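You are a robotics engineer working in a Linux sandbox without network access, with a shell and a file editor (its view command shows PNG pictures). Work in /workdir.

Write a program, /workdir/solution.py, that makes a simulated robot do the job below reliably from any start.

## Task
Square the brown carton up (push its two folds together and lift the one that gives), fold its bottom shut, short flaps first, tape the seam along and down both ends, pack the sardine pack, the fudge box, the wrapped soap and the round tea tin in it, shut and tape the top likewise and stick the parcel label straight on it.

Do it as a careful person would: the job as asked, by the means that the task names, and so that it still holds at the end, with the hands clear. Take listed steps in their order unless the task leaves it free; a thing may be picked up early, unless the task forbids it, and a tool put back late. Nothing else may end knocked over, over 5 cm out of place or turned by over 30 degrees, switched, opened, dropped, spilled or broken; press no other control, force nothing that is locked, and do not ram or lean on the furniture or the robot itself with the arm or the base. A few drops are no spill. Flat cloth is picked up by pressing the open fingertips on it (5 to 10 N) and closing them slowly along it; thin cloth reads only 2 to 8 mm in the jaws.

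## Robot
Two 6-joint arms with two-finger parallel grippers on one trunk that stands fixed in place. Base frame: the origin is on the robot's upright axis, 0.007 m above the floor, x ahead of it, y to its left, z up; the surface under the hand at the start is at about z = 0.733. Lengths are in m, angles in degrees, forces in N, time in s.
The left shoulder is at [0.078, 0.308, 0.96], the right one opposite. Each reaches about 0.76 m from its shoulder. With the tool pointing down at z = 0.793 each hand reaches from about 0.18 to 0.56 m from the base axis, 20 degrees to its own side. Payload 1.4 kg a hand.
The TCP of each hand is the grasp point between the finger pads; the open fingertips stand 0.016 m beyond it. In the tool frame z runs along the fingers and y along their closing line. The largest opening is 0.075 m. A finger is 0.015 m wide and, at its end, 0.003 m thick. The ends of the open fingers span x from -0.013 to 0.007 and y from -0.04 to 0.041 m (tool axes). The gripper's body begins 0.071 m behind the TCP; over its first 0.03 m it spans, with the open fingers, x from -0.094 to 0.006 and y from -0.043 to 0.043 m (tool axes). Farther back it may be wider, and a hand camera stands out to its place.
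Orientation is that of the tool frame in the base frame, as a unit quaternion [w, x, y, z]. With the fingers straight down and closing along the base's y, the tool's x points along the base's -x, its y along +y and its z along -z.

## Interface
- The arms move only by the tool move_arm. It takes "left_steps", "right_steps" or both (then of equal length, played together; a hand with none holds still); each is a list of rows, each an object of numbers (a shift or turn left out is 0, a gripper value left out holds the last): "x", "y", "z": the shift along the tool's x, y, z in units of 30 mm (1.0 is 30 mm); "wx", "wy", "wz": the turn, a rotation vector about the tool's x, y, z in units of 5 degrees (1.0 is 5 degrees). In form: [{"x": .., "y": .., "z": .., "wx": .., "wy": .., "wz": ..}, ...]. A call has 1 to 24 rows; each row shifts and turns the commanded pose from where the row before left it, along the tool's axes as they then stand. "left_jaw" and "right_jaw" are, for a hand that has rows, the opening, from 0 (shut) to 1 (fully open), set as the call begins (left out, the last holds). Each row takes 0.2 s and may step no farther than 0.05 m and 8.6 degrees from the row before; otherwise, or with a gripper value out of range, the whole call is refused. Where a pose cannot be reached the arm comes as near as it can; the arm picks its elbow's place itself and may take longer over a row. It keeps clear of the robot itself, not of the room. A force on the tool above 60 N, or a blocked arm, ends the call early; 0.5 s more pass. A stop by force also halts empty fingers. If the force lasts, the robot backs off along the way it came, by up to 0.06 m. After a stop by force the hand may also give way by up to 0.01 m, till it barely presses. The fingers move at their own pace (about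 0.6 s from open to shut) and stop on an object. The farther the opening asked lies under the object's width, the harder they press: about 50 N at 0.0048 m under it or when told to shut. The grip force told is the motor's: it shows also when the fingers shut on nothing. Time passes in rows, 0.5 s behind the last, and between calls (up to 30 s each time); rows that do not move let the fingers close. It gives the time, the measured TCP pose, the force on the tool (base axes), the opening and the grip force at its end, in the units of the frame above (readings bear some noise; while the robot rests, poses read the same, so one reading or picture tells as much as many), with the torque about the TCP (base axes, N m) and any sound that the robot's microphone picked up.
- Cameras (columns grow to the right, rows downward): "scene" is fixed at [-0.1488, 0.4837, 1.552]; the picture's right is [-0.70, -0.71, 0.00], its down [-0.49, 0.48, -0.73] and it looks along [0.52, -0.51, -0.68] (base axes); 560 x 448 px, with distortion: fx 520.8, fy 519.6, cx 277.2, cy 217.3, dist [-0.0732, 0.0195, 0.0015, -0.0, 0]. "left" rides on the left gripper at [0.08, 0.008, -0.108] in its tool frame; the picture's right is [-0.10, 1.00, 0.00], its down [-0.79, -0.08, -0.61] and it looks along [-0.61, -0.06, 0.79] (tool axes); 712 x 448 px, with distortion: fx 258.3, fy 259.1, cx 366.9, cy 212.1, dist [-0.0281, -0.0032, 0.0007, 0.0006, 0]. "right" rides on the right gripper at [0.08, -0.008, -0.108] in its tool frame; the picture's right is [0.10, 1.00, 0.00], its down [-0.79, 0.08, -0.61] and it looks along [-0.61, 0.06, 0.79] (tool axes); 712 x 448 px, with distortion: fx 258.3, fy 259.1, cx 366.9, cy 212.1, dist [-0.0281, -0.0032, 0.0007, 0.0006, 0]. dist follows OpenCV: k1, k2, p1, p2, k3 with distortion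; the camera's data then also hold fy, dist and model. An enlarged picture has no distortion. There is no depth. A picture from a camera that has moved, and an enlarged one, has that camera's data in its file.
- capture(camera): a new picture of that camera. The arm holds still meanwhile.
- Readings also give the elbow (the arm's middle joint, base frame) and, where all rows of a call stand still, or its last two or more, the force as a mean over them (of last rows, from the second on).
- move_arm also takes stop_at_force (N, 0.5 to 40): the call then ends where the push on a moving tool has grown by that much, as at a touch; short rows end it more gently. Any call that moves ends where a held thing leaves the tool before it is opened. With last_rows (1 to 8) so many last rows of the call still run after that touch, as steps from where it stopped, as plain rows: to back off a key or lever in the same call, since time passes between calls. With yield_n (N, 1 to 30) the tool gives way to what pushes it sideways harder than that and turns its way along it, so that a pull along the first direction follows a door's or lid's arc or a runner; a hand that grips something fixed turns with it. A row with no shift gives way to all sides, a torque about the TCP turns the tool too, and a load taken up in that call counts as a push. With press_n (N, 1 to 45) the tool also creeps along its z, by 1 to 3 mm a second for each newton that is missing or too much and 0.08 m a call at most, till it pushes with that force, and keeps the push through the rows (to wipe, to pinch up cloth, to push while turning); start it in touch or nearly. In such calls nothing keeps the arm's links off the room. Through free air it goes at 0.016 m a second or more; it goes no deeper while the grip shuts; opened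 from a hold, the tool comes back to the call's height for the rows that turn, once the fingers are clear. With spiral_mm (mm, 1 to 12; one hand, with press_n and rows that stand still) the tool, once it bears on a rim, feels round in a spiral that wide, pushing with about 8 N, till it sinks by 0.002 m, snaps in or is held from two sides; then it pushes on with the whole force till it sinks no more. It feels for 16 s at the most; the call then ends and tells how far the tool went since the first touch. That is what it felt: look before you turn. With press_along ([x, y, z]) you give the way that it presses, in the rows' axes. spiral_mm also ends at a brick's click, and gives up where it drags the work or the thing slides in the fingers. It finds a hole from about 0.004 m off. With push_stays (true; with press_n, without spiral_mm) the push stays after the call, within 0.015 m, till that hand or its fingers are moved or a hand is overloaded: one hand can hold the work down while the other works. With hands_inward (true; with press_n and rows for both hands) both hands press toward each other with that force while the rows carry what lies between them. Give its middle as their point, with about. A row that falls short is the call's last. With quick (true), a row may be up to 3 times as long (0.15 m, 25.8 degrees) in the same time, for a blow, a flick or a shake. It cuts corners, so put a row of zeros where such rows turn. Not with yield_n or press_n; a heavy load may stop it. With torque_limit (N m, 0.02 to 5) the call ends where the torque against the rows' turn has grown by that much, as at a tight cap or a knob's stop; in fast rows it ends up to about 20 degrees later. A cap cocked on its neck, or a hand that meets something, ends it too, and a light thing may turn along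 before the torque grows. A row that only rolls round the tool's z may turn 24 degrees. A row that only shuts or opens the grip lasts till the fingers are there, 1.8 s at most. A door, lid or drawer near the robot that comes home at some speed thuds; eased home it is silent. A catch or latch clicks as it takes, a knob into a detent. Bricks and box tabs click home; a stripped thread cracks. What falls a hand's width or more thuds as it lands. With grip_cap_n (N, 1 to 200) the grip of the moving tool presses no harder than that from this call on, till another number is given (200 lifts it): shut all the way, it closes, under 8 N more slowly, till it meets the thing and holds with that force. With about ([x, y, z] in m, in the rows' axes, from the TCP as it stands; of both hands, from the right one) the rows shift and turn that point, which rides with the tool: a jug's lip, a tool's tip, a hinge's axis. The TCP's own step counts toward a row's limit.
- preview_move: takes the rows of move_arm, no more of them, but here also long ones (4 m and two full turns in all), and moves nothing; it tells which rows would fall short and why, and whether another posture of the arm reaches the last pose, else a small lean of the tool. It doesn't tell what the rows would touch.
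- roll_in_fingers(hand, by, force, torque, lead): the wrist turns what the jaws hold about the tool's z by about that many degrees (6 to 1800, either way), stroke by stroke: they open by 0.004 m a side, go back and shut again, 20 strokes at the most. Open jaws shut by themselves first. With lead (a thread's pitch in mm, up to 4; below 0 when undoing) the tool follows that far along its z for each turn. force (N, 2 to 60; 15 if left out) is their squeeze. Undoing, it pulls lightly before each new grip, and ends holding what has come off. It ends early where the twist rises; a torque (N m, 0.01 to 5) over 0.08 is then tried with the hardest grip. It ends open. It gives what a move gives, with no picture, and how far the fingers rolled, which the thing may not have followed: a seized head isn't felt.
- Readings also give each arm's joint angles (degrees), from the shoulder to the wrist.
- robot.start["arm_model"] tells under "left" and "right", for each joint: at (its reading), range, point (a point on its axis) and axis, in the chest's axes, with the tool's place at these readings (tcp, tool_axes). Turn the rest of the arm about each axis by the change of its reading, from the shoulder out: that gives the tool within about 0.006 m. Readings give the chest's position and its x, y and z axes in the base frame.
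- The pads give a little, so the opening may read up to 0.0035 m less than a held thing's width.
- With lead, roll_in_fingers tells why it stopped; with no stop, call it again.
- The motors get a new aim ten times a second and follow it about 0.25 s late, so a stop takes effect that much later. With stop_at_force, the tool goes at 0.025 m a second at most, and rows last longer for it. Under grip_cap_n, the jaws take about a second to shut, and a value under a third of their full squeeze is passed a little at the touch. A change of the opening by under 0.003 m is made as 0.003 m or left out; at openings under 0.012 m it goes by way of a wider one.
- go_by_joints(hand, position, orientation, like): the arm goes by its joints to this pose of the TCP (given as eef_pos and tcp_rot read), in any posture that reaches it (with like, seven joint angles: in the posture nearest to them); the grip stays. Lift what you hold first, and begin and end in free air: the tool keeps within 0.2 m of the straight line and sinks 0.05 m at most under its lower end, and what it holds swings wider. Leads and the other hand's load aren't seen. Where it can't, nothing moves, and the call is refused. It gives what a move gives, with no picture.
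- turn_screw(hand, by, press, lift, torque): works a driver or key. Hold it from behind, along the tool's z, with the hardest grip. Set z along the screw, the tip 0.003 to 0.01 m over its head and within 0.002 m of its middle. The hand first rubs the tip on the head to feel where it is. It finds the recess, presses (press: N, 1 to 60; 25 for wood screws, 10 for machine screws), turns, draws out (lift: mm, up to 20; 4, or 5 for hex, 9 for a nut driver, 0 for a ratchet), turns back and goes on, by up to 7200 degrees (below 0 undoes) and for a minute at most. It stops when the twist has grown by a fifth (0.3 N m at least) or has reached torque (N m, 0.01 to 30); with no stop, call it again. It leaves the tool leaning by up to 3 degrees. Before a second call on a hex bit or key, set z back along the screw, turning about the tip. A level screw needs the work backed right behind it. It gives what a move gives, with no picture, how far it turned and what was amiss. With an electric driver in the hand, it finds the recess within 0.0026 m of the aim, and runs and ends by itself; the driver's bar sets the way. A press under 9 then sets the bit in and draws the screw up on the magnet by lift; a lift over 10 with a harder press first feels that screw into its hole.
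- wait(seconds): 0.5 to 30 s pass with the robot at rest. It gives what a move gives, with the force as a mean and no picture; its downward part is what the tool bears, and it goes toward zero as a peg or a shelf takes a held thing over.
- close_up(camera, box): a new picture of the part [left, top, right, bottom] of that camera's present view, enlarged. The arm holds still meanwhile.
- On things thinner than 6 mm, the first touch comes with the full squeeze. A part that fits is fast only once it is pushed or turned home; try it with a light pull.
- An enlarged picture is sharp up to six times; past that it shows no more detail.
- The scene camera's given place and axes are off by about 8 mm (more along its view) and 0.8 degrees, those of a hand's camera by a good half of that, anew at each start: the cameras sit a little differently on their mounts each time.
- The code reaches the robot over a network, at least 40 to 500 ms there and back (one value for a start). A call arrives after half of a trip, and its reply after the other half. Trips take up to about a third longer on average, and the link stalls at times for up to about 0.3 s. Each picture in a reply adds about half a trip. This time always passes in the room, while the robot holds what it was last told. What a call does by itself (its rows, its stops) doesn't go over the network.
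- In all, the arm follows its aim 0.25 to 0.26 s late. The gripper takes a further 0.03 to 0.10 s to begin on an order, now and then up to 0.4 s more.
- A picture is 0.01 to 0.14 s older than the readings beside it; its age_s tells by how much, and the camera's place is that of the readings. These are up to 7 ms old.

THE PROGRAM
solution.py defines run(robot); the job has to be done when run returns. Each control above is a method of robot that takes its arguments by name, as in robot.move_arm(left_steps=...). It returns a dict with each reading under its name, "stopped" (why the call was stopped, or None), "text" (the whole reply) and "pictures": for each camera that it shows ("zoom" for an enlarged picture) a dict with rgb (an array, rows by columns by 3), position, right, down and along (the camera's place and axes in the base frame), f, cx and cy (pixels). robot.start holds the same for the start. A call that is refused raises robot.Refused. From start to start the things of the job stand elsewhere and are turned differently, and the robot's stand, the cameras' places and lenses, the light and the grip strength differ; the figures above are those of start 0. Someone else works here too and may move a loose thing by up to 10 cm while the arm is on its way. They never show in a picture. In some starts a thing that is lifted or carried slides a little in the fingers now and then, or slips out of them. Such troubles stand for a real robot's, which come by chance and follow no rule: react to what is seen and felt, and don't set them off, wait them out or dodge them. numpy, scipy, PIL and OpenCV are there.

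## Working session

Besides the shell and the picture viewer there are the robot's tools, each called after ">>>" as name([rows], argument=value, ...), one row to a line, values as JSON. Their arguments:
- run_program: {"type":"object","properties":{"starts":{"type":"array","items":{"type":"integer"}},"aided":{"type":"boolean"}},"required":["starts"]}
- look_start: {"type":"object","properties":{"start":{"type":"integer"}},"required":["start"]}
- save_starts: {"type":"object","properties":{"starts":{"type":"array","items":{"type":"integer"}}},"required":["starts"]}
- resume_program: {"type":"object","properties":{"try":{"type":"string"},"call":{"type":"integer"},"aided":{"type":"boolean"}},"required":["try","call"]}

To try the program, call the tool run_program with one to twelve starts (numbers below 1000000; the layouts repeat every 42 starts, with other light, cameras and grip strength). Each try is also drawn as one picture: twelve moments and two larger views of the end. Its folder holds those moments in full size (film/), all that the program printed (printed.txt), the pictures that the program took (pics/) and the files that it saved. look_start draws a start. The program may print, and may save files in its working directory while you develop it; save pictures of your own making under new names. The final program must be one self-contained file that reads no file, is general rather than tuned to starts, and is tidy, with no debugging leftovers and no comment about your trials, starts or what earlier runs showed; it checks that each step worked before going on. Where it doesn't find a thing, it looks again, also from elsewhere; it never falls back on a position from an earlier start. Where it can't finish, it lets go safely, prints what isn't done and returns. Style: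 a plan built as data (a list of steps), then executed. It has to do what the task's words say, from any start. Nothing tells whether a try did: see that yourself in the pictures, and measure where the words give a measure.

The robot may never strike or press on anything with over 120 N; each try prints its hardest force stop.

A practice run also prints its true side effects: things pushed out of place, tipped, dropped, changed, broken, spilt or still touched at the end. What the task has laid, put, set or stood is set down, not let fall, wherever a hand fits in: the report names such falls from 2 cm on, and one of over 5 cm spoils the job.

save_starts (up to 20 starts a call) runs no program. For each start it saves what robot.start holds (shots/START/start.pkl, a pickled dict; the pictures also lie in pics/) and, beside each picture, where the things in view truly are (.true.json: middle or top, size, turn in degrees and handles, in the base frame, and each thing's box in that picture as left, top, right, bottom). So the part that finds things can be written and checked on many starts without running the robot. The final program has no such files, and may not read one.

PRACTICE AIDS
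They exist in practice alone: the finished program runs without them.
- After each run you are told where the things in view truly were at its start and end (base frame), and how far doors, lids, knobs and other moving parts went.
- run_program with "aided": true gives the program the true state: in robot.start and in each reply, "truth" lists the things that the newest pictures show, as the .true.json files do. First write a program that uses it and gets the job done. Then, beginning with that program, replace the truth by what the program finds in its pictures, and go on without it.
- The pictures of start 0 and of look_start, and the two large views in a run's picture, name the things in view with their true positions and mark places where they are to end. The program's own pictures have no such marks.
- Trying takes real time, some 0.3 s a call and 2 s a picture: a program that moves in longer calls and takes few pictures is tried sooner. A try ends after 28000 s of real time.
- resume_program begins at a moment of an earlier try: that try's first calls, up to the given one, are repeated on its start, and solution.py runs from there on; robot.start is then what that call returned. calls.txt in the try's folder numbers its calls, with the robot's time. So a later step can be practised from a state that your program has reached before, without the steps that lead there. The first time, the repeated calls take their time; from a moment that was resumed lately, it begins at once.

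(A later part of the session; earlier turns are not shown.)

```bash
cd /workdir; cat p/rig.py p/handler.py
```

```text
from models import *

# ---------------------------------------------------------------- driving the robot

CAMERAS = SIDES + ("scene",)
OPEN, GENTLY = 0.075, 0.025

# The whole trim holds that of each arm, and then the scene camera's nudge.
ARM_SPREAD = np.repeat([0.009, 0.04, 0.0045, 0.007, 0.0025, 0.007], 3)
TRIM_SPREAD = np.r_[ARM_SPREAD, ARM_SPREAD, 0.008, 0.008, 0.014, [0.014] * 3]
TRIM_OF = {"left": slice(0, 18), "right": slice(18, 36), "scene": slice(36, 42)}

# What a hand carries, in the tool frame: balls that cover it, its weight and where that acts, and the point that it works with;
# then its name, the thing itself, and the tool's pose in its level frame.
Load = namedtuple("Load", "balls weight middle point name thing grip", defaults=(np.zeros((0, 4)), 0.0, TIP, TIP, None, None, None))
Shot = namedtuple("Shot", "camera picture joints openings")


class Failed(Exception):
    """Something did not go as it should; the step may be tried again."""


def trimmed_eye(shot, trim):
    own = trim[..., TRIM_OF[shot.camera]]
    if shot.camera == "scene":
        return pose(shot.picture["position"], axes(shot.picture["along"], shot.picture["right"])) @ nudge(own)
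    arm = Arm(shot.camera, own)
    return arm.forward(shot.joints[shot.camera] + arm.offsets) @ arm.mount


def trim_effect(shot, trim):
    """How each value of the trim nudges the shot's camera."""
    return offset(trimmed_eye(shot, trim), trimmed_eye(shot, trim + 1e-4 * np.eye(len(trim)))).T / 1e-4


class Rig:
    """The robot with true poses in and out: it makes up for joint offsets, friction and softness."""

    def __init__(self, robot):
        self.robot, self.reply, self.sounds = robot, robot.start, ""
        self.scene = robot.start["pictures"]["scene"]
        self.set_trim(0 * TRIM_SPREAD, np.diag(TRIM_SPREAD ** 2))
        self.greys = {camera: [] for camera in CAMERAS}
        self.load = {side: Load() for side in SIDES}
        self.friction = {side: FRICTION for side in SIDES}
        self.restart()

    def set_trim(self, trim, doubt):
        self.trim, self.trim_doubt = trim, doubt
        self.arms = {side: Arm(side, trim[TRIM_OF[side]]) for side in SIDES}

    def restart(self):
        """Take the measured poses as the commanded ones."""
        self.sent = {side: self.reading(side) for side in SIDES}
        self.aim = {side: self.joints(side) for side in SIDES}
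        self.drag, self.bias = ({side: np.zeros(6) for side in SIDES} for _ in range(2))
        self.push = {side: np.zeros(3) for side in SIDES}

    def call(self, control, **arguments):
        try:
            reply = getattr(self.robot, control)(**arguments)
        except self.robot.Refused as refusal:
            raise Failed(f"{control} was refused: {refusal}") from refusal
        peek("call", self, control, reply)  #D
        if "left_eef_pos" in reply:
            self.reply = reply
        self.sounds += " ".join(line for line in reply["text"].split("\n") if "heard" in line)
        return reply

    def reading(self, side):
        return pose(self.reply[side + "_eef_pos"], Rotation.from_quat(np.roll(self.reply[side + "_tcp_rot"], -1)).as_matrix())

    def joints(self, side):
        return AS_READ[side].inverse(self.reading(side))[0] + self.arms[side].offsets

    def hand(self, side):
        return self.arms[side].forward(self.joints(side))

    def point(self, side):
        """Where the fingertips, or the working point of what they hold, are."""
        return apply(self.hand(side), self.load[side].point)

    def lag(self, side):
        """From the working point to where it should be."""
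        return apply(self.arms[side].forward(self.aim[side]), self.load[side].point) - self.point(side)

    def opening(self, side):
        return self.reply[side + "_grip_width"]

    def give(self, side, q, force):
        """How far the joints yield under the hand's load and this push."""
        load = self.load[side]
        torque = np.einsum("...ij,...i", self.arms[side].jacobian(q, load.point), force) + load.weight * self.arms[side].jacobian(q, load.middle)[..., 2, :]
        return torque / STIFFNESS

    def rubbing(self, side, q):
        """How far friction holds the joints back, going the way they last went."""
        return self.drag[side] * self.friction[side] * [1, 1 + 0.8 * max(math.sin(q[1]), -0.3), 1, 1, 1, 1]

    def effort(self, side):
        """The force that the working point exerts, as the joints' yielding shows it."""
        q = self.joints(side)
        strain = AS_READ[side].inverse(self.sent[side])[0] + self.arms[side].offsets - q - self.give(side, q, np.zeros(3)) - self.rubbing(side, q)
        return np.linalg.lstsq(self.arms[side].jacobian(q, self.load[side].point).T / (STIFFNESS * FRICTION)[:, None], strain / FRICTION, rcond=None)[0]

    def leads(self, side, path, forces):
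        """By how much the command must run ahead of each joint vector, against friction and softness."""
        at, drags = self.joints(side), []
        for q in path + 0.2 * (self.give(side, path, forces) - self.give(side, path, self.push[side])):
            moving = 1 - np.exp(-((q - at) / 0.004) ** 2)
            self.drag[side] = self.drag[side] + moving * (np.sign(q - at) - self.drag[side])
            at = at + moving * (q - at)
            drags.append(self.rubbing(side, q))
        return np.array(drags) + self.bias[side] - self.arms[side].offsets + self.give(side, path, forces)

    def learn_friction(self, side):
        """After a move through free air: joints that fell short have more friction than was thought."""
        short = np.clip((self.aim[side] - self.joints(side)) * self.drag[side] ** 3, -0.015, 0.015)
        self.friction[side] = np.clip(self.friction[side] + 0.2 * short, 0.3 * FRICTION, 2.5 * FRICTION)

    def play(self, paths, push=None, jaws=None, **options):
        """Take the arms through joint vectors, one a row, while their pushes change to the given ones."""
        commands = {}
        for side, path in paths.items():
            forces = np.linspace(self.push[side], (push or {}).get(side, np.zeros(3)), len(path) + 1)[1:]
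            wanted = admissible(side, path + self.leads(side, path, forces), max(self.opening(side), (jaws or {}).get(side, 0)))
            commands[side] = np.vstack([AS_READ[side].inverse(self.sent[side])[0], wanted])
            self.aim[side], self.push[side] = path[-1], forces[-1]
        steps = [gap(P[:-1], P[1:]) for side, Q in commands.items() for P in [AS_READ[side].forward(Q)]]
        parts = np.max([np.maximum(far / 0.046, turned / 8) for far, turned in steps], 0).astype(int) + 1
        poses = {side: AS_READ[side].forward(np.concatenate([np.linspace(a, b, n + 1)[1:] for a, b, n in zip(Q, Q[1:], parts)]))
                 for side, Q in commands.items()}
        options.update({side + "_jaw": float(np.clip(width / OPEN, 0, 1)) for side, width in (jaws or {}).items()})
        for first in range(0, parts.sum(), 24):
            for side, P in poses.items():
                P = np.array([self.sent[side], *P[first:first + 24]])
                rows = offset(P[:-1], P[1:]) / np.repeat([0.03, math.radians(5)], 3)
                options[side + "_steps"] = [dict(zip(("x", "y", "z", "wx", "wy", "wz"), row)) for row in rows.tolist()]
                self.sent[side] = P[-1]
            reply = self.call("move_arm", **options)
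            log("     strain", {k: (mm(gap(self.sent[k], self.reading(k))[0]), round(gap(self.sent[k], self.reading(k))[1])) for k in poses}, parts.sum()) if max(gap(self.sent[k], self.reading(k))[0] for k in poses) > 0.1 else None  #D
            if reply["stopped"] or "out of reach" in reply["text"]:
                self.restart()
                raise Failed(reply["stopped"] or "a pose was out of reach")
        for side in paths:
            if np.linalg.norm(self.lag(side)) > 0.055:
                log("   lag", mm(self.lag(side)), self.effort(side).round())  #D
                raise Failed(f"the {side} hand was held up")

    def move(self, goals, speed=0.12, rest=0, **options):
        """Move hands in straight lines to a pose each, or through equally many."""
        ways = {side: np.array([self.arms[side].forward(self.aim[side]), *np.reshape(goal, (-1, 4, 4))]) for side, goal in goals.items()}
        steps = [gap(P[:-1], P[1:]) for P in ways.values()]
        parts = np.max([np.maximum(far, turned / 250) / (0.2 * speed) for far, turned in steps], 0).astype(int) + 1
        paths = {}
        for side, P in ways.items():
            poses = np.concatenate([blend(A, B, np.linspace(0, 1, n + 1)[1:]) for A, B, n in zip(P, P[1:], parts)] + [P[-1:]] * rest)
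            paths[side], margin = self.arms[side].inverse(poses)
            if margin.min() < -8:
                raise Failed(f"the {side} arm cannot go that way")
        self.play(paths, **options)

    def creep(self, goals, within=0.003, tries=3, most=12.0, loose=None, **options):
        """Move, then make up for what the hands lack, but not along the loose ways or beyond a force. True if they got there."""
        for left in range(tries)[::-1]:
            self.move(goals, **options)
            goals, lacks = {side: self.arms[side].forward(self.aim[side]) for side in goals}, {}
            for side, goal in goals.items():
                ways = np.reshape((loose or {}).get(side, []), (-1, 3))
                goal = pose(-ways.T @ ways @ self.lag(side)) @ goal
                far, turned = gap(goal @ pose(self.load[side].point), self.hand(side) @ pose(self.load[side].point))
                if max(far, 0.0012 * turned) > within:
                    lacks[side] = np.clip(self.arms[side].inverse(goal)[0] - self.joints(side), -0.15, 0.15)
            if not lacks:
                return True
            for side, lack in lacks.items() if left else ():
                strain = np.linalg.norm(self.effort(side) - self.push[side]) / most
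                kept = np.median([0 * lack, self.bias[side], self.bias[side] + lack], 0)
                self.bias[side] = np.where(lack * self.drag[side] > 0, self.bias[side] + lack, kept) / max(1, strain)
        return False

    def ease(self, *sides, **push):
        """Let hands stay where they are, with no strain left in the arms but the pushes given."""
        self.bias.update({side: np.zeros(6) for side in sides})
        self.play({side: np.array([self.joints(side)] * 3) for side in sides}, push)

    def grip(self, side, width, force=200):
        """Set the jaws and give the opening that they come to. Opening leaves the cap on their force as it is."""
        cap = {} if width else {"grip_cap_n": force}
        self.play({side: np.array([self.aim[side]] * (4 if force > 50 else 10))}, self.push, {side: width}, **cap)
        return self.opening(side)

    def wait(self, seconds):
        self.call("wait", seconds=seconds)

    def snapshot(self, camera, picture):
        return Shot(camera, picture, {side: self.joints(side) - self.arms[side].offsets for side in SIDES}, {side: self.opening(side) for side in SIDES})

    def shoot(self, camera, around=None):
        """A new picture; the scene camera's is enlarged to the points given."""
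        if around is not None and camera == "scene":
            size = np.array(self.scene["rgb"].shape[1::-1])
            local = apply(inv(trimmed_eye(self.snapshot(camera, self.scene), self.trim)), around)
            pixels = local[:, :2] / local[:, 2:] * self.scene["f"] + [self.scene["cx"], self.scene["cy"]]
            half = size * np.clip((0.5 * np.ptp(pixels, axis=0) + 25) / size, 0.1, 0.5).max()
            middle = np.clip((pixels.min(0) + pixels.max(0)) / 2, half, size - half)
            box = np.r_[middle - half, middle + half].astype(int).tolist()
            return self.snapshot(camera, self.call("close_up", camera=camera, box=box)["pictures"]["zoom"])
        return self.snapshot(camera, self.call("capture", camera=camera)["pictures"][camera])

    def view(self, shot):
        effect, camera = trim_effect(shot, self.trim), shot.camera
        play = np.repeat([0.0004, 0.0004] if camera == "scene" else np.multiply([0.0015, 0.005], 1 + np.linalg.norm(self.push[camera]) / 3), 3)
        lumps = [lump for side in SIDES for lump in self.arms[side].lumps(shot.joints[side] + self.arms[side].offsets, shot.openings[side], side == camera)]
        return View(shot.picture, trimmed_eye(shot, self.trim), np.linalg.cholesky(effect @ self.trim_doubt @ effect.T + np.diag(play ** 2)),
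                    lumps, np.median(self.greys[camera], 0) if self.greys[camera] else None)
from survey import *

# ---------------------------------------------------------------- keeping track of the things, picking and placing

FAIR, DOABLE = 3.0, 9.0
GUN_WEIGHT = 5.0


def ground(T, table):
    """The level frame on the table under a pose, with x along its heading."""
    return pose([*T[:2, 3], table], rot(Z, heading(T[:3, 0])))


def resting(carton, table):
    """The carton, let down or raised till it touches the table."""
    return carton._replace(pose=pose((table - corners(shape("carton", carton))[:, 2].min()) * Z) @ carton.pose)


def astray(name, one, other):
    """How far a thing in one state sticks out of where it is in the other."""
    first, second = (shape(name, thing) for thing in (one, other))
    points = np.concatenate([corners([s]) if s.sides == 4 else apply(s.pose, np.r_[np.eye(3), -np.eye(3)] * s.half) for s in first])
    return np.min([distance(points, solid) for solid in second], 0).max()


def cheapest_of(first_costs, plan, most=120):
    """Make plans in the order of their first costs for as long as that may pay. Gives the least sum of costs and its plan."""
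    best = np.inf, None
    for n in np.argsort(first_costs)[:most]:
        if first_costs[n] + 0.5 < best[0]:
            cost, made = plan(n)
            best = cheapest([best, (first_costs[n] + cost, made)])
    return best


class Handler(Surveyor):
    """Keeps track of the things, which may be moved meanwhile, and of what the hands hold."""

    def __init__(self, robot):
        super().__init__(robot)
        self.shut, self.packed = set(), {}

    @property
    def carton(self):
        return self.things["carton"]

    def find_near(self, name, views):
        """The best sighting of a loose thing where it was, or else round about."""
        thing, blockers = self.things[name], self.blockers(name)
        seen = refit(name, views, thing, blockers, form=np.full(len(thing.form), 0.02))
        if seen.score < 0.45:
            area = np.repeat(thing.pose[:2, 3], 2) + [-0.16, 0.16, -0.16, 0.16]
            ways = [way._replace(form=thing.form) for way in stances(name, self.table)]
            seen = max(seen, search(name, views, ways, area, blockers, lift=0.003, form=np.full(len(thing.form), 0.02)), key=lambda s: s.score + 0.08 * (s is seen))
        return seen

    def review(self):
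        """Look over the bench, and note which of the loose things have been moved."""
        views = self.look()
        for name in self.things.keys() & {"feeder", "tape gun", *GOODS} - self.packed.keys():
            seen = self.find_near(name, views)
            if seen.score > 0.45 and astray(name, seen.thing, self.things[name]) > 0.012:
                peek("seen", self, name, views, seen)  #D
                self.things[name] = seen.thing

    def hold(self, side, name, thing, grip):
        """From now on the thing, given in the tool's frame, rides with the hand."""
        self.things.pop(name, None)
        weight, middle = (GUN_WEIGHT, apply(thing.pose, GUN_MIDDLE)) if name == "tape gun" else (0.8 * (name in GOODS), TIP)
        self.load[side] = Load(balls_round(shape(name, thing), pose()), weight, middle, TIP, name, thing, grip)

    def check_held(self, side):
        """See that the hand still has its thing, and how that sits in the jaws by now."""
        load, hand = self.load[side], self.hand(side)
        if self.opening(side) < 0.012:
            raise Failed(f"the {load.name} slipped out of the jaws")

        def slid(v, frame=hand):
            return load.thing._replace(pose=frame @ nudge(v) @ load.thing.pose)

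        views = self.look(around=corners(shape(load.name, slid(np.zeros(6)))))
        result = fit(views, lambda v: shape(load.name, slid(v)), np.zeros(6), [0.006, 0.002, 0.006, 0.02, 0.15, 0.02], self.blockers(), 0.006)
        peek("fit", load.name, views, result.eyes, shape(load.name, slid(result.values)), result.match)  #D
        log("   held", load.name, result.match, result.count, mm(result.values[:3]), np.degrees(result.values[3:]).round(), peek("held", load.name, slid(result.values)))  #D
        if result.match > 0.4:
            self.hold(side, load.name, slid(result.values, pose()), load.grip @ inv(nudge(result.values)))

    def unload(self, side):
        load = self.load[side]
        if load.name:
            self.things[load.name] = load.thing._replace(pose=self.hand(side) @ load.thing.pose)
        self.load[side] = Load()

    def release(self, side, opening):
        self.unload(side)
        self.ease(side)
        self.grip(side, opening)

    def make_way(self, choice):
        """Take the other hand away if it is near where this one is to go."""
        other, Q = OTHER[choice.side], self.arms[choice.side].inverse(choice.poses)[0]
        mine, theirs = (self.arms[side].balls(q, hand_parts(0)[2])[0].reshape(-1, 3) for side, q in ((choice.side, Q), (other, self.joints(other))))
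        if np.linalg.norm(mine[:, None] - theirs, axis=2).min() < 0.22:
            self.lookout(other, choice.poses[-1][:3, 3], 0.5, 0.42)

    def fit_carton(self, views, guess, play):
        """Fit the carton, and try other angles for each flap that doesn't show where it should."""
        options = dict(blockers=self.blockers("carton"), lift=0.002, tilt=1.0)
        seen = refit("carton", views, guess, form=play, **options)
        for n, hinge in enumerate(HINGES[1:], 1):
            if play[n] > 5 and seen.fit.proof[3 + n] < 8 * (hinge[0] in LONG) and seen.score > SEEN:
                others = [refit("carton", views, bent(seen.thing, {hinge: a}), shift=0.003, twist=1, form=np.where(np.arange(9) == n, 15, 2),
                                spans=(20, 8, 4), **options) for a in range(0, 121, 24)]
                seen = max([seen] + others, key=lambda s: s.fit.proof.sum() + 3 * (s is seen))
        return seen

    def watch(self, *guesses, free=SIDES):
        """Look at the carton, and take the best fit from these guesses of its state. The free hands may move to see more."""
        guesses = guesses or [self.carton]
        middle = guesses[0].pose[:3, 3]
        plays = [0.2 if end in self.shut else 8 if up * guesses[0].pose[2, 2] > -0.5 else 2 for end, up in ENDS.items()]
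        play = np.r_[1 if self.shut else 8, np.repeat(plays, 4)]
        for attempt in range(3):
            for side in free if attempt else ():
                self.lookout(side, middle, 0.3 + 0.12 * attempt, 0.3 - 0.1 * attempt)
            views = self.look(around=None if attempt else middle + 1.2 * (corners(shape("carton", guesses[0])) - middle))
            found = [self.fit_carton(views, guess, play) for guess in guesses]
            for guess in guesses if max(seen.score for seen in found) < 0.55 else ():
                way = guess._replace(pose=inv(ground(guess.pose, 0)) @ guess.pose)
                yaws = heading(guess.pose[:3, 0]) + np.arange(-80, 81, 10)
                for place in likely_places(views, shape("carton", way), np.repeat(middle[:2], 2) + [-0.2, 0.2, -0.2, 0.2], yaws, 3):
                    found.append(self.fit_carton(views, way._replace(pose=place @ way.pose), play))
            seen = max(found, key=lambda s: s.score)
            peek("seen", self, "carton", views, seen)  #D
            if seen.score > 0.5 - 0.05 * attempt:
                self.things["carton"] = seen.thing
                return seen.thing
        raise Failed("the carton is not as it should be")

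    def find_carton(self):
        """Find the carton, on whichever face it has come to rest and however far it is open."""
        stiff = flap_angles(self.carton, SHORT, "bottom").min() > 60
        ways = grid([90], (0, 90, 180, 270)) if stiff else grid((2, 25, 50, 75, 100), (90, 180))
        return self.watch(*[resting(bent(self.carton, {"corner": corner})._replace(pose=ground(self.carton.pose, 0) @ turn(X, roll)), self.table)
                            for corner, roll in ways])

    def check_still(self, carton, within=0.012):
        """With the hands about to touch it: see that the carton is where it was."""
        far, turned = gap(self.watch(carton, free=()).pose, carton.pose)
        if far > within or turned > 5:
            raise Failed("the carton was moved")

    def step_back(self, *sides):
        for side in sides or SIDES:
            self.lookout(side, self.carton.pose[:3, 3])

    def back_off(self):
        """After a mishap: let go of the carton, if a hand has it, and take both hands away."""
        self.restart()
        for side in SIDES:
            try:
                if not self.load[side].weight and 0.001 < self.opening(side) < 0.03:
                    self.grip(side, 0.04)
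                self.move({side: self.drawn_back(side, self.hand(side), 0.05)}, 0.08)
            except Failed as failure:
                print(f"While backing off: {failure}.")
        for side in SIDES + SIDES[:1]:
            try:
                self.lookout(side, self.carton.pose[:3, 3] if "carton" in self.things else np.array([0.45, -0.2, self.table]))
            except Failed as failure:
                print(f"While backing off: {failure}.")

    def crowding(self, places, solids, others, room, overhang):
        """What it costs to move solids by each of these poses: for nearness to the others and to the rim of the free table."""
        balls = balls_round(solids, pose())
        centres = carry(places, balls)
        near = np.min([(distance(centres, solid) - balls[:, 3]).min(-1) for solid in others], 0)
        outward = unit(np.roll(self.free, -1, 0) - self.free)[:, ::-1] * [1, -1]
        beyond = (centres[..., :2] @ outward.T - (outward * self.free).sum(1)).max((-1, -2))
        return 6 * np.maximum(0, 1 - near / room) ** 2 + 20 * (near < 0) + 5 * (near < room / 4) + (np.maximum(0, beyond) / overhang) ** 2

    def come_to(self, choices, openings=(0.0, 0.0)):
        """Take each hand through free air to the first pose of its choice, and settle it there."""
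        for choice in choices:
            if choice.cost > DOABLE:
                raise Failed(f"the {choice.side} hand lacks reach or room")
        for choice, opening in zip(choices, openings):
            self.go(choice.side, choice.poses[0], opening)
        self.creep({choice.side: choice.poses[0] for choice in choices}, tries=2)
```

```bash
cd /workdir; cat p/taper.py p/labeller.py p/harness.py p/trace_dev.py; cat l.sh pic.py
```

```text
from turner import *

# ---------------------------------------------------------------- taping

# The roller's way: along the seam and above it, the gun's backward lean, and the push along the seam and upward.
# It goes lightly round the edges, where a push would make it jump.
END = LENGTH / 2 + CARD / 2 + ROLLER
TAPE_WAY = np.array([(-END - 0.05, -0.03, 12, 0, 0), (-END - 0.004, -0.068, 12, 0, 0), (-END, -0.068, 12, 6.2, 0), (-END, -0.009, 12, 6.2, 0),
                     (-END, -0.007, 12, 1, 0), (-END + 0.002, 0.015, 14, 0.5, 0), (-END + 0.028, ROLLER + 0.002, 16, 0.5, 0),
                     (-END + 0.028, ROLLER, 16, 0.7, -6), (0.01, ROLLER, 16, 0.7, -6), (END - 0.045, ROLLER, -25, 0.7, -6),
                     (END - 0.025, ROLLER, -30, 0, -6), (END - 0.025, ROLLER, -30, 0, -1), (END + 0.002, 0.012, -40, 0, 0),
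                     (END + 0.002, -0.016, -45, 0, 0), (END, -0.016, -45, -6, 0), (END, -0.068, -45, -6, 0), (END + 0.004, -0.068, -45, 0, 0),
                     (END + 0.06, -0.02, -45, 0, 0)])

# The way's stretches: from which row to which, and how often the tape is heard to pay out on them if it sticks all along.
UP_WALL, FIRST_HALF, SECOND_HALF, DOWN_WALL, CUT = (0, 3, 3), (3, 8, 7), (8, 10, 5), (10, 15, 3), (15, 17, 0)
HANDOVER = SECOND_HALF[0]


def gun_poses(S, way):
    return S @ pose(way[:, :1] * X + way[:, 1:2] * Z, rot(Y, -way[:, 2]) @ axes(Y, -Z))


def gun_grips(for_taping):
    """Tool poses on the gun's handle, and what each costs. For taping, the hand's camera has to be over the roll."""
    tilt, ahead = (grid(range(14, 30, 3), [1]) if for_taping else grid(range(-5, 36, 5), (1, -1))).T
    return pose(-0.004 * Z, rot(Y, -tilt) @ axes(-Z, ahead[:, None] * X)), ((tilt - 20) / (9 if for_taping else 40)) ** 2


class Taper(Turner):
    """Tapes a seam with the gun in the right hand, while the left one holds the carton."""

    def gun_places(self, steps):
        """Level frames for the gun, shifted and turned about its roll from where it belongs, and what each costs for lack of room."""
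        gun = self.home["tape gun"]
        roll = apply(gun.pose, ROLL)
        places = pose(roll + steps * [1, 1, 0], rot(Z, steps[:, 2])) @ pose(-roll)
        return places @ gun.pose @ GUN_HOLD, self.crowding(places, shape("tape gun", gun), self.solids("tape gun"), 0.03, 0.03)

    def take_gun(self):
        """Take the gun for taping. If the wrist cannot do so where it lies, lay it more handily first."""
        errand = Errand("tape gun", *gun_grips(True))
        if self.pick_plan("right", errand)[0] > FAIR:
            steps = grid(np.arange(-0.12, 0.05, 0.02), np.arange(0, 0.13, 0.02), range(-10, 51, 10))
            goals, costs = self.gun_places(steps)
            costs += self.rate("right", [Stage(goals @ errand.grips[2], OPEN, self.solids("tape gun"))], stay=0) + np.linalg.norm(steps / [0.15, 0.15, 90], axis=1)
            best = np.argsort(costs)[:20]
            aside = Errand("tape gun", *gun_grips(False), goals[best], costs[best] - costs.min())
            self.put(self.take(aside, ["right"]), aside)
        self.take(errand, ["right"])

    def return_gun(self, attempt):
        """Lay the gun back where it belongs; by way of another grip, if the wrist cannot do so with this one."""
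        steps = grid(np.arange(-0.12, 0.05, 0.01), np.arange(-0.02, 0.13, 0.01), range(-15, 51, 5))
        goals, costs = self.gun_places(steps)
        amiss = np.linalg.norm(steps / [0.028, 0.028, 17], axis=1)
        near = Errand("tape gun", *gun_grips(False), goals, costs - costs.min() + np.minimum(amiss, 1) ** 2 + 2 * (amiss > 1) + 0.1 * amiss)
        if self.load["right"].name:
            self.check_held("right")
            self.put("right", near)
            self.close_look("right", "tape gun")
        for again in (True, False):
            far, turned = gap(*(gun.pose @ pose(GUN_MIDDLE) for gun in (self.things["tape gun"], self.home["tape gun"])))
            log("   gun is off by", mm(far), turned)  #D
            if far < 0.035 and turned < 21:
                return
            if again:
                home = near._replace(goals=goals[amiss < 1], costs=amiss[amiss < 1] ** 2)
                self.put(self.take(home, ["right"]), home)
                self.close_look("right", "tape gun")
        raise Failed("the tape gun is not back in its place")

    def tape_plan(self, carton, end, grip):
        """The right hand's way with the gun, and the left hand's two holds: first on both long flaps, then beside the seam."""
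        S, solids = seam_frame(carton), self.solids("carton", "tape gun")
        shut = shape("carton", bent(carton, {(wall, end): 90 for wall in WALLS}))
        guns = gun_poses(S, TAPE_WAY)
        held = balls_round(shape("tape gun", Thing(pose())), grip)
        way = self.choose("right", [Stage(gun @ grip, 0.022, solids, held=held) for gun in guns], stay=0)
        bulk = [solid._replace(half=np.add(solid.half, 0.012 * bool(solid.colour))) for solid in shape("tape gun", Thing(pose()))]
        passing = [(moved(gun, bulk), q) for gun, q in zip(guns, self.arms["right"].inverse(way.poses)[0])]
        along, tilt, flip = grid((0.065, 0.08), range(-10, 61, 5), (0, 180)).T
        first = S @ tip_at(np.outer(along, X), rot(Y, 180 + tilt) @ rot(Z, flip))
        spots = np.repeat(grid((0.06, 0.03, 0, -0.03), [-0.068], [0]), len(ANY_TURN), 0)
        second = tip_on(apply(S, spots), np.tile(ANY_TURN, (4, 1, 1)), Z)
        holds = []
        for poses, opening, moments, prefer in ((first, OPEN, passing[HANDOVER:HANDOVER + 1], ((tilt - 25) / 40) ** 2 + 10 * (along - 0.065)),
                                                (second, 0, passing[HANDOVER:], 2 * (1 + second[:, 2, 2]) ** 2 + ((spots[:, 0] + 0.03) / 0.05) ** 2)):
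            stages = [Stage(pose((0.03 + 0.6 * opening) * Z) @ poses, opening, solids + moments[0][0], other=moments[0][1])]
            holds.append(self.choose("left", stages + [Stage(poses, opening, solids + gun, shut, other=q) for gun, q in moments], prefer))
        return way, *holds

    def roll(self, S, way):
        """Run the roller through these rows of its way."""
        grip = inv(self.load["right"].thing.pose)
        for start, goal in zip(way, way[1:]):
            for step in np.linspace(start, goal, int(np.linalg.norm((goal - start)[:2]) / 0.017) + 2)[1:]:
                push = S[:3, :3] @ (step[3] * X + step[4] * Z)
                heard = len(self.sounds)  #D
                self.creep({"right": gun_poses(S, step[None]) @ grip}, 0.004, 2, 4, {"right": unit(push)}, speed=0.04, push={"right": push})
                log("     roll", mm(step[:2]), mm(apply(inv(S), self.point("right"))), (self.effort("right") @ S[:3, :3]).round(), self.sounds[heard:].replace("heard: ", ""))  #D
                if self.opening("right") < 0.012:
                    raise Failed("the tape gun slipped out of the jaws")
                if np.linalg.norm(self.lag("right")) > 0.022:
                    raise Failed("the tape gun's roller left its way")

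    def lay_tape(self, S, *stretches):
        """Roll along stretches, and to and fro over each, more firmly, if too little tape paid out. Gives whether it stuck all along."""
        stuck = True
        for first, last, pieces in stretches:
            way, self.sounds = TAPE_WAY[first:last + 1], ""
            self.roll(S, way)
            log("   rips", self.sounds.count("rip"), "of", pieces)  #D
            if self.sounds.count("rip") < pieces:
                firm, self.sounds = way[np.abs(way[:, 3:] - way[-1, 3:]).max(1) < 1] * [1, 1, 1, 1.25, 1.4], ""
                back = np.where(np.abs(firm[:, 3:4]) < 1, [1, 1, 1, -1, 1], 1) * firm
                self.roll(S, [*back[::-1], *firm])
                log("   again", self.sounds.count("rip"))  #D
                stuck &= self.sounds.count("rip") >= 2 * pieces - 3
        return stuck

    def tape(self, attempt, end):
        """Press the long flaps shut, and lay tape up one end of the carton, along the seam and down the other end."""
        if not self.load["right"].name:
            self.take_gun()
        for _ in range(2):
            way, first, second = self.tape_plan(self.watch(free=["left"]), end, inv(self.load["right"].thing.pose))
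            log("   tape", why(way, first, second))  #D
            self.come_to([way, first], (None, OPEN))
            self.check_held("right")
        self.move({"left": pose(0.035 * Z) @ first.poses[1]}, 0.05)
        self.creep({"left": first.poses[1]}, 0.005, 2, loose={"left": Z}, speed=GENTLY, push={"left": -20 * Z})
        carton = self.watch(bent(self.carton, {(wall, end): 90 for wall in WALLS}), free=())
        if flap_angles(carton, LONG, end).min() < 78 and end not in self.shut:
            raise Failed("the long flaps did not go down")
        S, self.things["carton"] = seam_frame(carton), bent(carton, {(wall, end): 90 for wall in WALLS})
        self.shut.add(end)
        self.load["right"] = self.load["right"]._replace(point=self.load["right"].thing.pose[:3, 3])
        stuck = self.lay_tape(S, UP_WALL, FIRST_HALF)
        self.ease(*SIDES, right=-6 * Z)
        self.move({"left": first.poses[0]}, 0.05)
        second = self.tape_plan(self.watch(free=()), end, inv(self.load["right"].thing.pose))[2]
        log("   second", why(second))  #D
        self.come_to([second])
        self.creep({"left": second.poses[1]}, 0.004, 2, loose={"left": Z}, speed=0.035)
        self.move({"left": second.poses[1]}, rest=3, push={"left": -20 * Z})
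        S = seam_frame(self.watch(free=()))
        stuck &= self.lay_tape(S, SECOND_HALF, DOWN_WALL, CUT)
        self.load["right"] = self.load["right"]._replace(point=TIP)
        self.shoot("scene"), peek("truth", "cut")  #D
        self.ease("left")
        self.shoot("scene"), peek("truth", ("eased", mm(apply(inv(S), self.point("left")))))  #D
        self.move({"left": second.poses[0]}, 0.05)
        self.shoot("scene"), peek("truth", ("up", mm(apply(inv(S), self.point("left")))))  #D
        self.lookout("left", S[:3, 3], 0.5, 0.45)
        if not stuck:
            raise Failed("the tape did not stick all along")
from packer import *

# ---------------------------------------------------------------- the label

# Where the fingertips take the label, in its frame.
LABEL_HOLD = -0.044 * X


class Labeller(Packer):
    """The left hand lays the label on the carton, and the right one presses it down."""

    def label_way(self, carton, grips=None):
        """The left hand's way: to the label's free end and off the feeder, unless it has it in one of these grips already;
        then over the carton, down so that the far end meets it first, and out from under the label."""
        fetch = grips is None
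        if fetch:
            skew, flip = grid(range(-25, 26, 5), (0, 180)).T
            grips = rot(Z, skew) @ axes(X, Y) @ rot(Z, flip)
        which, first, last = grid(range(len(grips)), (5, 12, 20, 30), (23, 29, 36)).T
        grips, top, box = grips[which.astype(int)], seam_frame(carton) @ turn(Z, 180), shape("carton", carton)

        def at(frame, back, up, pitch):
            return frame @ tip_at(LABEL_HOLD - back * X + up * Z, rot(Y, pitch) @ grips)

        feeder, others = self.things["feeder"].pose, self.solids("carton", "feeder")
        stages = [Stage(at(feeder, 0.06, 0.012, first), 0.05, others + box), Stage(at(feeder, 0, 0.002, first), 0.05, others + box),
                  Stage(at(feeder, -0.006, 0.025, first), 0, others + box), Stage(at(feeder, 0.015, 0.11, first), 0, others + box)] * fetch
        stages += [Stage(at(top, *step), 0, self.solids("carton"), box) for step in ((-0.008, 0.06, 6), (-0.006, 0.028, 6), (0, 0.014, last / 2), (0.003, 0.003, last))]
        stages.append(Stage(at(top, 0.04, 0.022, last), 0.012, self.solids("carton"), box))
        return self.choose("left", stages, (grips[:, 1, 2] / 0.4) ** 2 + (first / 25) ** 2 + ((last - 23) / 15) ** 2)

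    def take_label(self, attempt):
        """Pinch the label's free end and peel it off the feeder. The carton is moved first if it is in the way."""
        self.review()
        carton = self.watch()
        log("   label way", why(self.label_way(carton)))  #D
        if self.label_way(carton).cost > FAIR + 1:
            self.shift(carton, *self.work_spots([carton], TAPING, 0.03), lambda there: 2 * self.label_way(there).cost)
        for _ in range(4):
            way = self.label_way(self.carton)
            self.make_way(way)
            self.come_to([way], [0.05])
            if self.close_look("left", "feeder"):
                break
        way = self.label_way(self.carton)
        log("   label way", why(way))  #D
        self.come_to([way], [0.05])
        self.creep({"left": blend(*way.poses[:2], np.array([0.6]))}, 0.002, 2, 4, speed=0.06)
        self.creep({"left": way.poses[1]}, 0.002, 3, 4, speed=0.04)
        self.shoot("scene", corners(shape("feeder", self.things["feeder"])))  #D
        self.grip("left", 0)
        log("   pinched", mm(10 * self.opening("left")))  #D
        self.label_grip = self.things["feeder"].pose[:3, :3].T @ self.hand("left")[:3, :3]
        self.label_grip = rot(Y, -math.degrees(math.asin(abs(self.label_grip[0, 1])))) @ self.label_grip
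        self.move({"left": way.poses[2:4]}, 0.03)
        self.shoot("scene", corners(shape("feeder", self.things["feeder"])))  #D
        peek("truth", mm(10 * self.opening("left")), "label")  #D

    def stick_label(self, attempt):
        carton = self.watch(free=["right"])
        way = self.label_way(carton, self.label_grip[None])
        S = seam_frame(carton)
        spots = apply(S, grid(np.linspace(-0.045, 0.045, 6), [0], [0]))
        dab = self.choose("right", [Stage(tip_on(spots[0] + 0.05 * Z, ANY_TURN, Z), 0, self.solids(), other=self.arms["left"].inverse(way.poses[3])[0])]
                          + [Stage(tip_on(spot, ANY_TURN, Z), 0, self.solids("carton"), shape("carton", carton)) for spot in spots], 5 * (1 + ANY_TURN[:, 2, 2]))
        log("   stick", why(way, dab))  #D
        self.come_to([way], [None])
        for P in way.poses[:4]:
            self.creep({"left": P}, 0.002, 2, 3, speed=GENTLY)
            self.look(("right", "scene"), spots)  #D
            peek("truth", (mm(apply(inv(S), self.point("left"))), mm(S[:3, 3])), "label")  #D
        self.come_to([dab])
        self.creep({"right": dab.poses[1]}, 0.004, 2, loose={"right": Z}, speed=0.035)
        self.move({"right": dab.poses[1]}, rest=3, push={"right": -8 * Z})
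        self.release("left", 0.012)
        self.move({"left": way.poses[4]}, GENTLY)
        self.step_back("left")
        self.look(("left", "scene"), spots)  #D
        peek("truth", "out", "label")  #D
        for before, P in zip(dab.poses[1:], dab.poses[2:]):
            self.ease("right")
            self.move({"right": pose(0.015 * Z) @ np.array([before, P])}, 0.05)
            self.move({"right": P}, 0.035)
            self.move({"right": P}, rest=3, push={"right": -8 * Z})
        self.ease("right")
        self.move({"right": pose(0.05 * Z) @ dab.poses[-1]}, 0.05)
        self.step_back()
        self.look(around=spots)  #D
        peek("truth", "end", "label")  #D
"""development harness: logging, truth comparison, overlays, checkpoints for resume"""
import os,glob,pickle,time,json,traceback
import trace_dev
from models import *
from PIL import Image
TRUE={'tape gun':'blue tape gun','tea tin':'round tea tin','feeder':'parcel label','label':'parcel label','leaflet':'carton leaflet'}
class H: n=0; T={}; job=None; t0=time.time(); c0=time.process_time(); k=0; pics=True; shots=[]
def write(s):
    with open('log.txt','a') as f: print(H.n,s,file=f)
def note(r):
    for t in r.get('truth',[]): H.T[t['name'].replace('brown carton ','')]=dict(t,n=H.n)
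def on_call(rig,name,r):
    H.n+=1; note(r)
    ex=[l[:150] for l in r['text'].split('\n') if l and not l.startswith(('time','stops so far','stopped in','left_','right_','chest','taken','heard')) and 'joints allow' not in l and 'times; it has' not in l]
    if (ex and name!='close_up') or r['stopped']: log('  call',name,r['stopped'],ex)
    for k,p in r.get('pictures',{}).items():
        with open(f'shot{H.n:03d}.pkl','wb') as f: pickle.dump(dict(pic=p,last={a:b for a,b in (r if 'left_eef_pos' in r else rig.reply).items() if a!='pictures'},T=H.T,trim=rig.trim),f)
def true_carton(T=None):
    T=T or H.T; ws=[(T[w+' wall']['n'],T[w+' wall']['now'] if w!='back' else 180-T[w+' wall']['now']) for w in ('left','right','back') if w+' wall' in T]
    if not ws: return None
    form=np.array([max(ws)[1]]+[T.get(f'{w} {e} flap',{'now':0})['now'] for w,e in HINGES[1:]]); A=[];B=[];n=[]
    for k,s in carton_plates(Thing(pose(),form)).items():
        name='brown carton' if k=='front' else k+' wall' if isinstance(k,str) else f'{k[0]} {k[1]} flap'
        if name in T: A.append(s.pose[:3,3]);B.append(T[name]['centre']);n.append(T[name]['n'])
    m=np.array(n)>=sorted(n)[-3]; A=np.array(A)[m];B=np.array(B)[m]
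    R=Rotation.align_vectors(B-B.mean(0),A-A.mean(0))[0].as_matrix()
    return Thing(pose(B.mean(0)-R@A.mean(0),R),form)
def true_thing(name):
    if name=='carton': return true_carton()
    t=H.T.get(TRUE.get(name,name))
    if t is None or name=='leaflet': return None
    T=pose(t['centre'],rot(Z,t['yaw']+90*(name in('feeder','label'))))
    return Thing(T@pose([.1405,-.0495,0]) if name=='tape gun' else T,[t['size'][0]/2/GOODS[name][1][0]] if name in GOODS else [])
def say_carton(c): B=c.pose; return (mm(B[:3,3]-[0,0,H.job.table]),'yaw',round(heading(B[:3,0])),'roll',round(math.degrees(math.atan2(B[2,1],B[2,2]))),'pitch',round(math.degrees(math.asin(B[2,0]))),'c',round(c.form[0]),'top',np.round(c.form[1:5]),'bot',np.round(c.form[5:]))
def truth(tag='',name='carton'):
    t=true_thing(name)
    if t is None: return log('   ',tag) if tag else None
    log('   ',tag,'TRUE',*(say_carton(t) if name=='carton' else (name,mm(t.pose[:3,3]-[0,0,H.job.table]),round(heading(t.pose[:3,0])),'tilt',H.T[TRUE.get(name,name)].get('tilt'))))
def draw(view,eye,solids):
    img=view.rgb.copy(); img[view.clear<0.5]=img[view.clear<0.5]*[1,1,0.8]+[0,0,35]
    P,o,w,inner=outline(view,eye,solids,TRUNK[:1],0.008)
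    for (u,v),i in zip(view.project(P,eye),inner): cv2.circle(img,(int(u*16),int(v*16)),12,(255,255,0) if i else (0,255,0),-1,cv2.LINE_AA,4)
    return img,len(P)
def on_fit(name,views,eyes,solids,score):
    if not H.pics: return
    I=[draw(v,e,solids) for v,e in zip(views,eyes)]
    if len(I)>3: I=sorted(I,key=lambda i:-i[1])[:3]
    h=max(i[0].shape[0] for i in I); img=np.hstack([np.pad(i[0],((0,h-i[0].shape[0]),(0,0),(0,0))) for i in I]); H.k+=1
    cv2.putText(img,f'{H.n} {name} {score:.2f}',(5,25),0,0.8,(255,255,255),2); Image.fromarray(img).save(f'o{H.n:03d}_{H.k:03d}_{name.replace(" ","")}.jpg',quality=90)
def on_seen(job,name,views,seen):
    on_fit(name,views,seen.fit.eyes,shape(name,seen.thing),seen.score); t=true_thing(name); s=seen.thing; e=()
    if t is not None:
        dy=wrap(heading(s.pose[:3,0])-heading(t.pose[:3,0]),180 if name in GOODS else 360)*(name!='tea tin')
        e=('ERR',mm(s.pose[:3,3]-t.pose[:3,3]),round(dy,1),np.round(np.array(s.form)-t.form,2 if name in GOODS else 0))
    log('  seen',name,'%.2f/%.2f'%(seen.score,seen.fit.match),seen.fit.count,*(say_carton(s) if name=='carton' else (mm(s.pose[:3,3]-[0,0,job.table]),round(heading(s.pose[:3,0])))),*e)
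def on_held(name,thing):
    t=H.T.get(TRUE.get(name,name))
    if t is None or H.n-t['n']>3: return ''
    if name!='tape gun': return 'ERR',mm(thing.pose[:3,3]-t['centre'])
    G=thing.pose; e=apply(G,[-.1405,.0495,0])-t['centre']; e2=apply(G,[-.234,.0326,0])-t.get('handles',[[0,0,0]])[0]
    return 'ERR',mm(e),'roller',mm(2.5*e-1.5*e2)
def key(r): return np.r_[r['time'],r['left_joint angles'],r['right_joint angles']]
def checkpoint(job,index,label=''):
    d={k:v for k,v in job.__dict__.items() if k!='robot'}; d['reply']={k:v for k,v in job.reply.items() if k!='pictures'}
    with open(f'ck{H.n:04d}.pkl','wb') as f: pickle.dump(key(job.reply),f); pickle.dump((d,index,H.n,H.T),f)
    log('STEP',index,label,'| sim',round(job.reply['time']),'wall',round(time.time()-H.t0),'cpu',round(time.process_time()-H.c0))
def restore(job):
    H.job=job; trace_dev.hooks.update(log=write,call=on_call,fit=on_fit,seen=on_seen,truth=truth,held=on_held,checkpoint=checkpoint); r=job.robot.start; index=0; name=''
    if r['time']>0:
        fs=sorted(glob.glob('/workdir/runs/*_'+os.getcwd().split('_')[-1]+'/ck????.pkl'))[::-1]
        e=[np.abs(pickle.load(open(f,'rb'))-key(r)).sum() for f in fs]; name=fs[int(np.argmin(e))],min(e)
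        with open(name[0],'rb') as f: pickle.load(f); d,index,H.n,H.T=pickle.load(f)
        job.__dict__.update(dict(dict(shut=set(),packed={}),**d))
    note(r); log('begin',time.strftime('%X'),name); return index
def begin(cls,robot):
    if robot.start['time']>0: job=cls.__new__(cls); job.robot=robot
    else: job=cls(robot)
    return job,restore(job)
"""development-only tracing (lines that use it end in #D and are stripped by build.py)"""
import numpy as np
np.set_printoptions(precision=3, suppress=True, linewidth=200)
hooks={}
def _f(a):
    if isinstance(a,(float,np.floating)): return '%.3g'%a
    if isinstance(a,np.ndarray): return '['+' '.join('%.3g'%round(float(v),3) for v in a.ravel())+']'
    if isinstance(a,(list,tuple)): return '('+' '.join(_f(v) for v in a)+')'
    if isinstance(a,dict): return ' '.join(f'{k}:{_f(v)}' for k,v in a.items())
    return str(a)
def log(*a):
    s=' '.join(_f(v) for v in a)
    if 'log' in hooks: hooks['log'](s)
    else: print(s)
def mm(v): return (np.asarray(v,float)*1000).round()
def peek(what,*a,**k):
    if what in hooks: return hooks[what](*a,**k)
WHYS={}
def why(*cs,over=2.5): return [WHYS.get(c.cost) if c.cost>over else (c.side[0],round(c.cost,1)) for c in cs if c]
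#!/bin/bash
W=${W:-200} /workdir/L.sh $1 | sed 's/ top \[-*0 -*0 -*0 -*0\]//; s/ bot \[-*0 -*0 -*0 -*0\]//; s/ pitch -*0//; s/-0\b\([^.]\)/0\1/g; s/   */ /g' | sed "s/ roll 0//; s/ bot \[90 90 90 90\]//; s/ pack\b//; s/ box\b//; s/wrapped //; s/tea //" | grep -v "down [0-9][0-9][0-9]* \[-*[0-4] -*[0-4] -*[0-5]\]\|lifted"
# pic.py run cols scale n1 n2 ... : tile shots by call number -> v/a.png
import sys,glob,pickle,numpy as np,cv2
from PIL import Image
R=sorted(glob.glob('/workdir/runs/'+(sys.argv[1] if sys.argv[1]!='-' else '')+'*'))[-1]; cols=int(sys.argv[2]); sc=float(sys.argv[3])
have=sorted(int(f.split('shot')[-1][:-4]) for f in glob.glob(R+'/shot*.pkl')); ns=[]
for a in sys.argv[4:]:
    if ':' in a: lo,hi=map(int,a.split(':')); ns+=[n for n in have if lo<=n<=hi]
    else: ns.append(max(n for n in have if n<=int(a)))
ims=[]
for n in ns:
    im=pickle.load(open(R+'/shot%03d.pkl'%n,'rb'))['pic']['rgb'].copy(); im=cv2.resize(im,(int(im.shape[1]*448*sc/im.shape[0]),int(448*sc)),interpolation=cv2.INTER_AREA); cv2.putText(im,str(n),(5,20),0,.6,(255,255,0),2); ims.append(im)
rows=[np.hstack(ims[i:i+cols]) for i in range(0,len(ims),cols)]; w=max(r.shape[1] for r in rows)
Image.fromarray(np.vstack([np.pad(r,((0,0),(0,w-r.shape[1]),(0,0))) for r in rows])).save('/workdir/v/a.png'); print(ns)
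```

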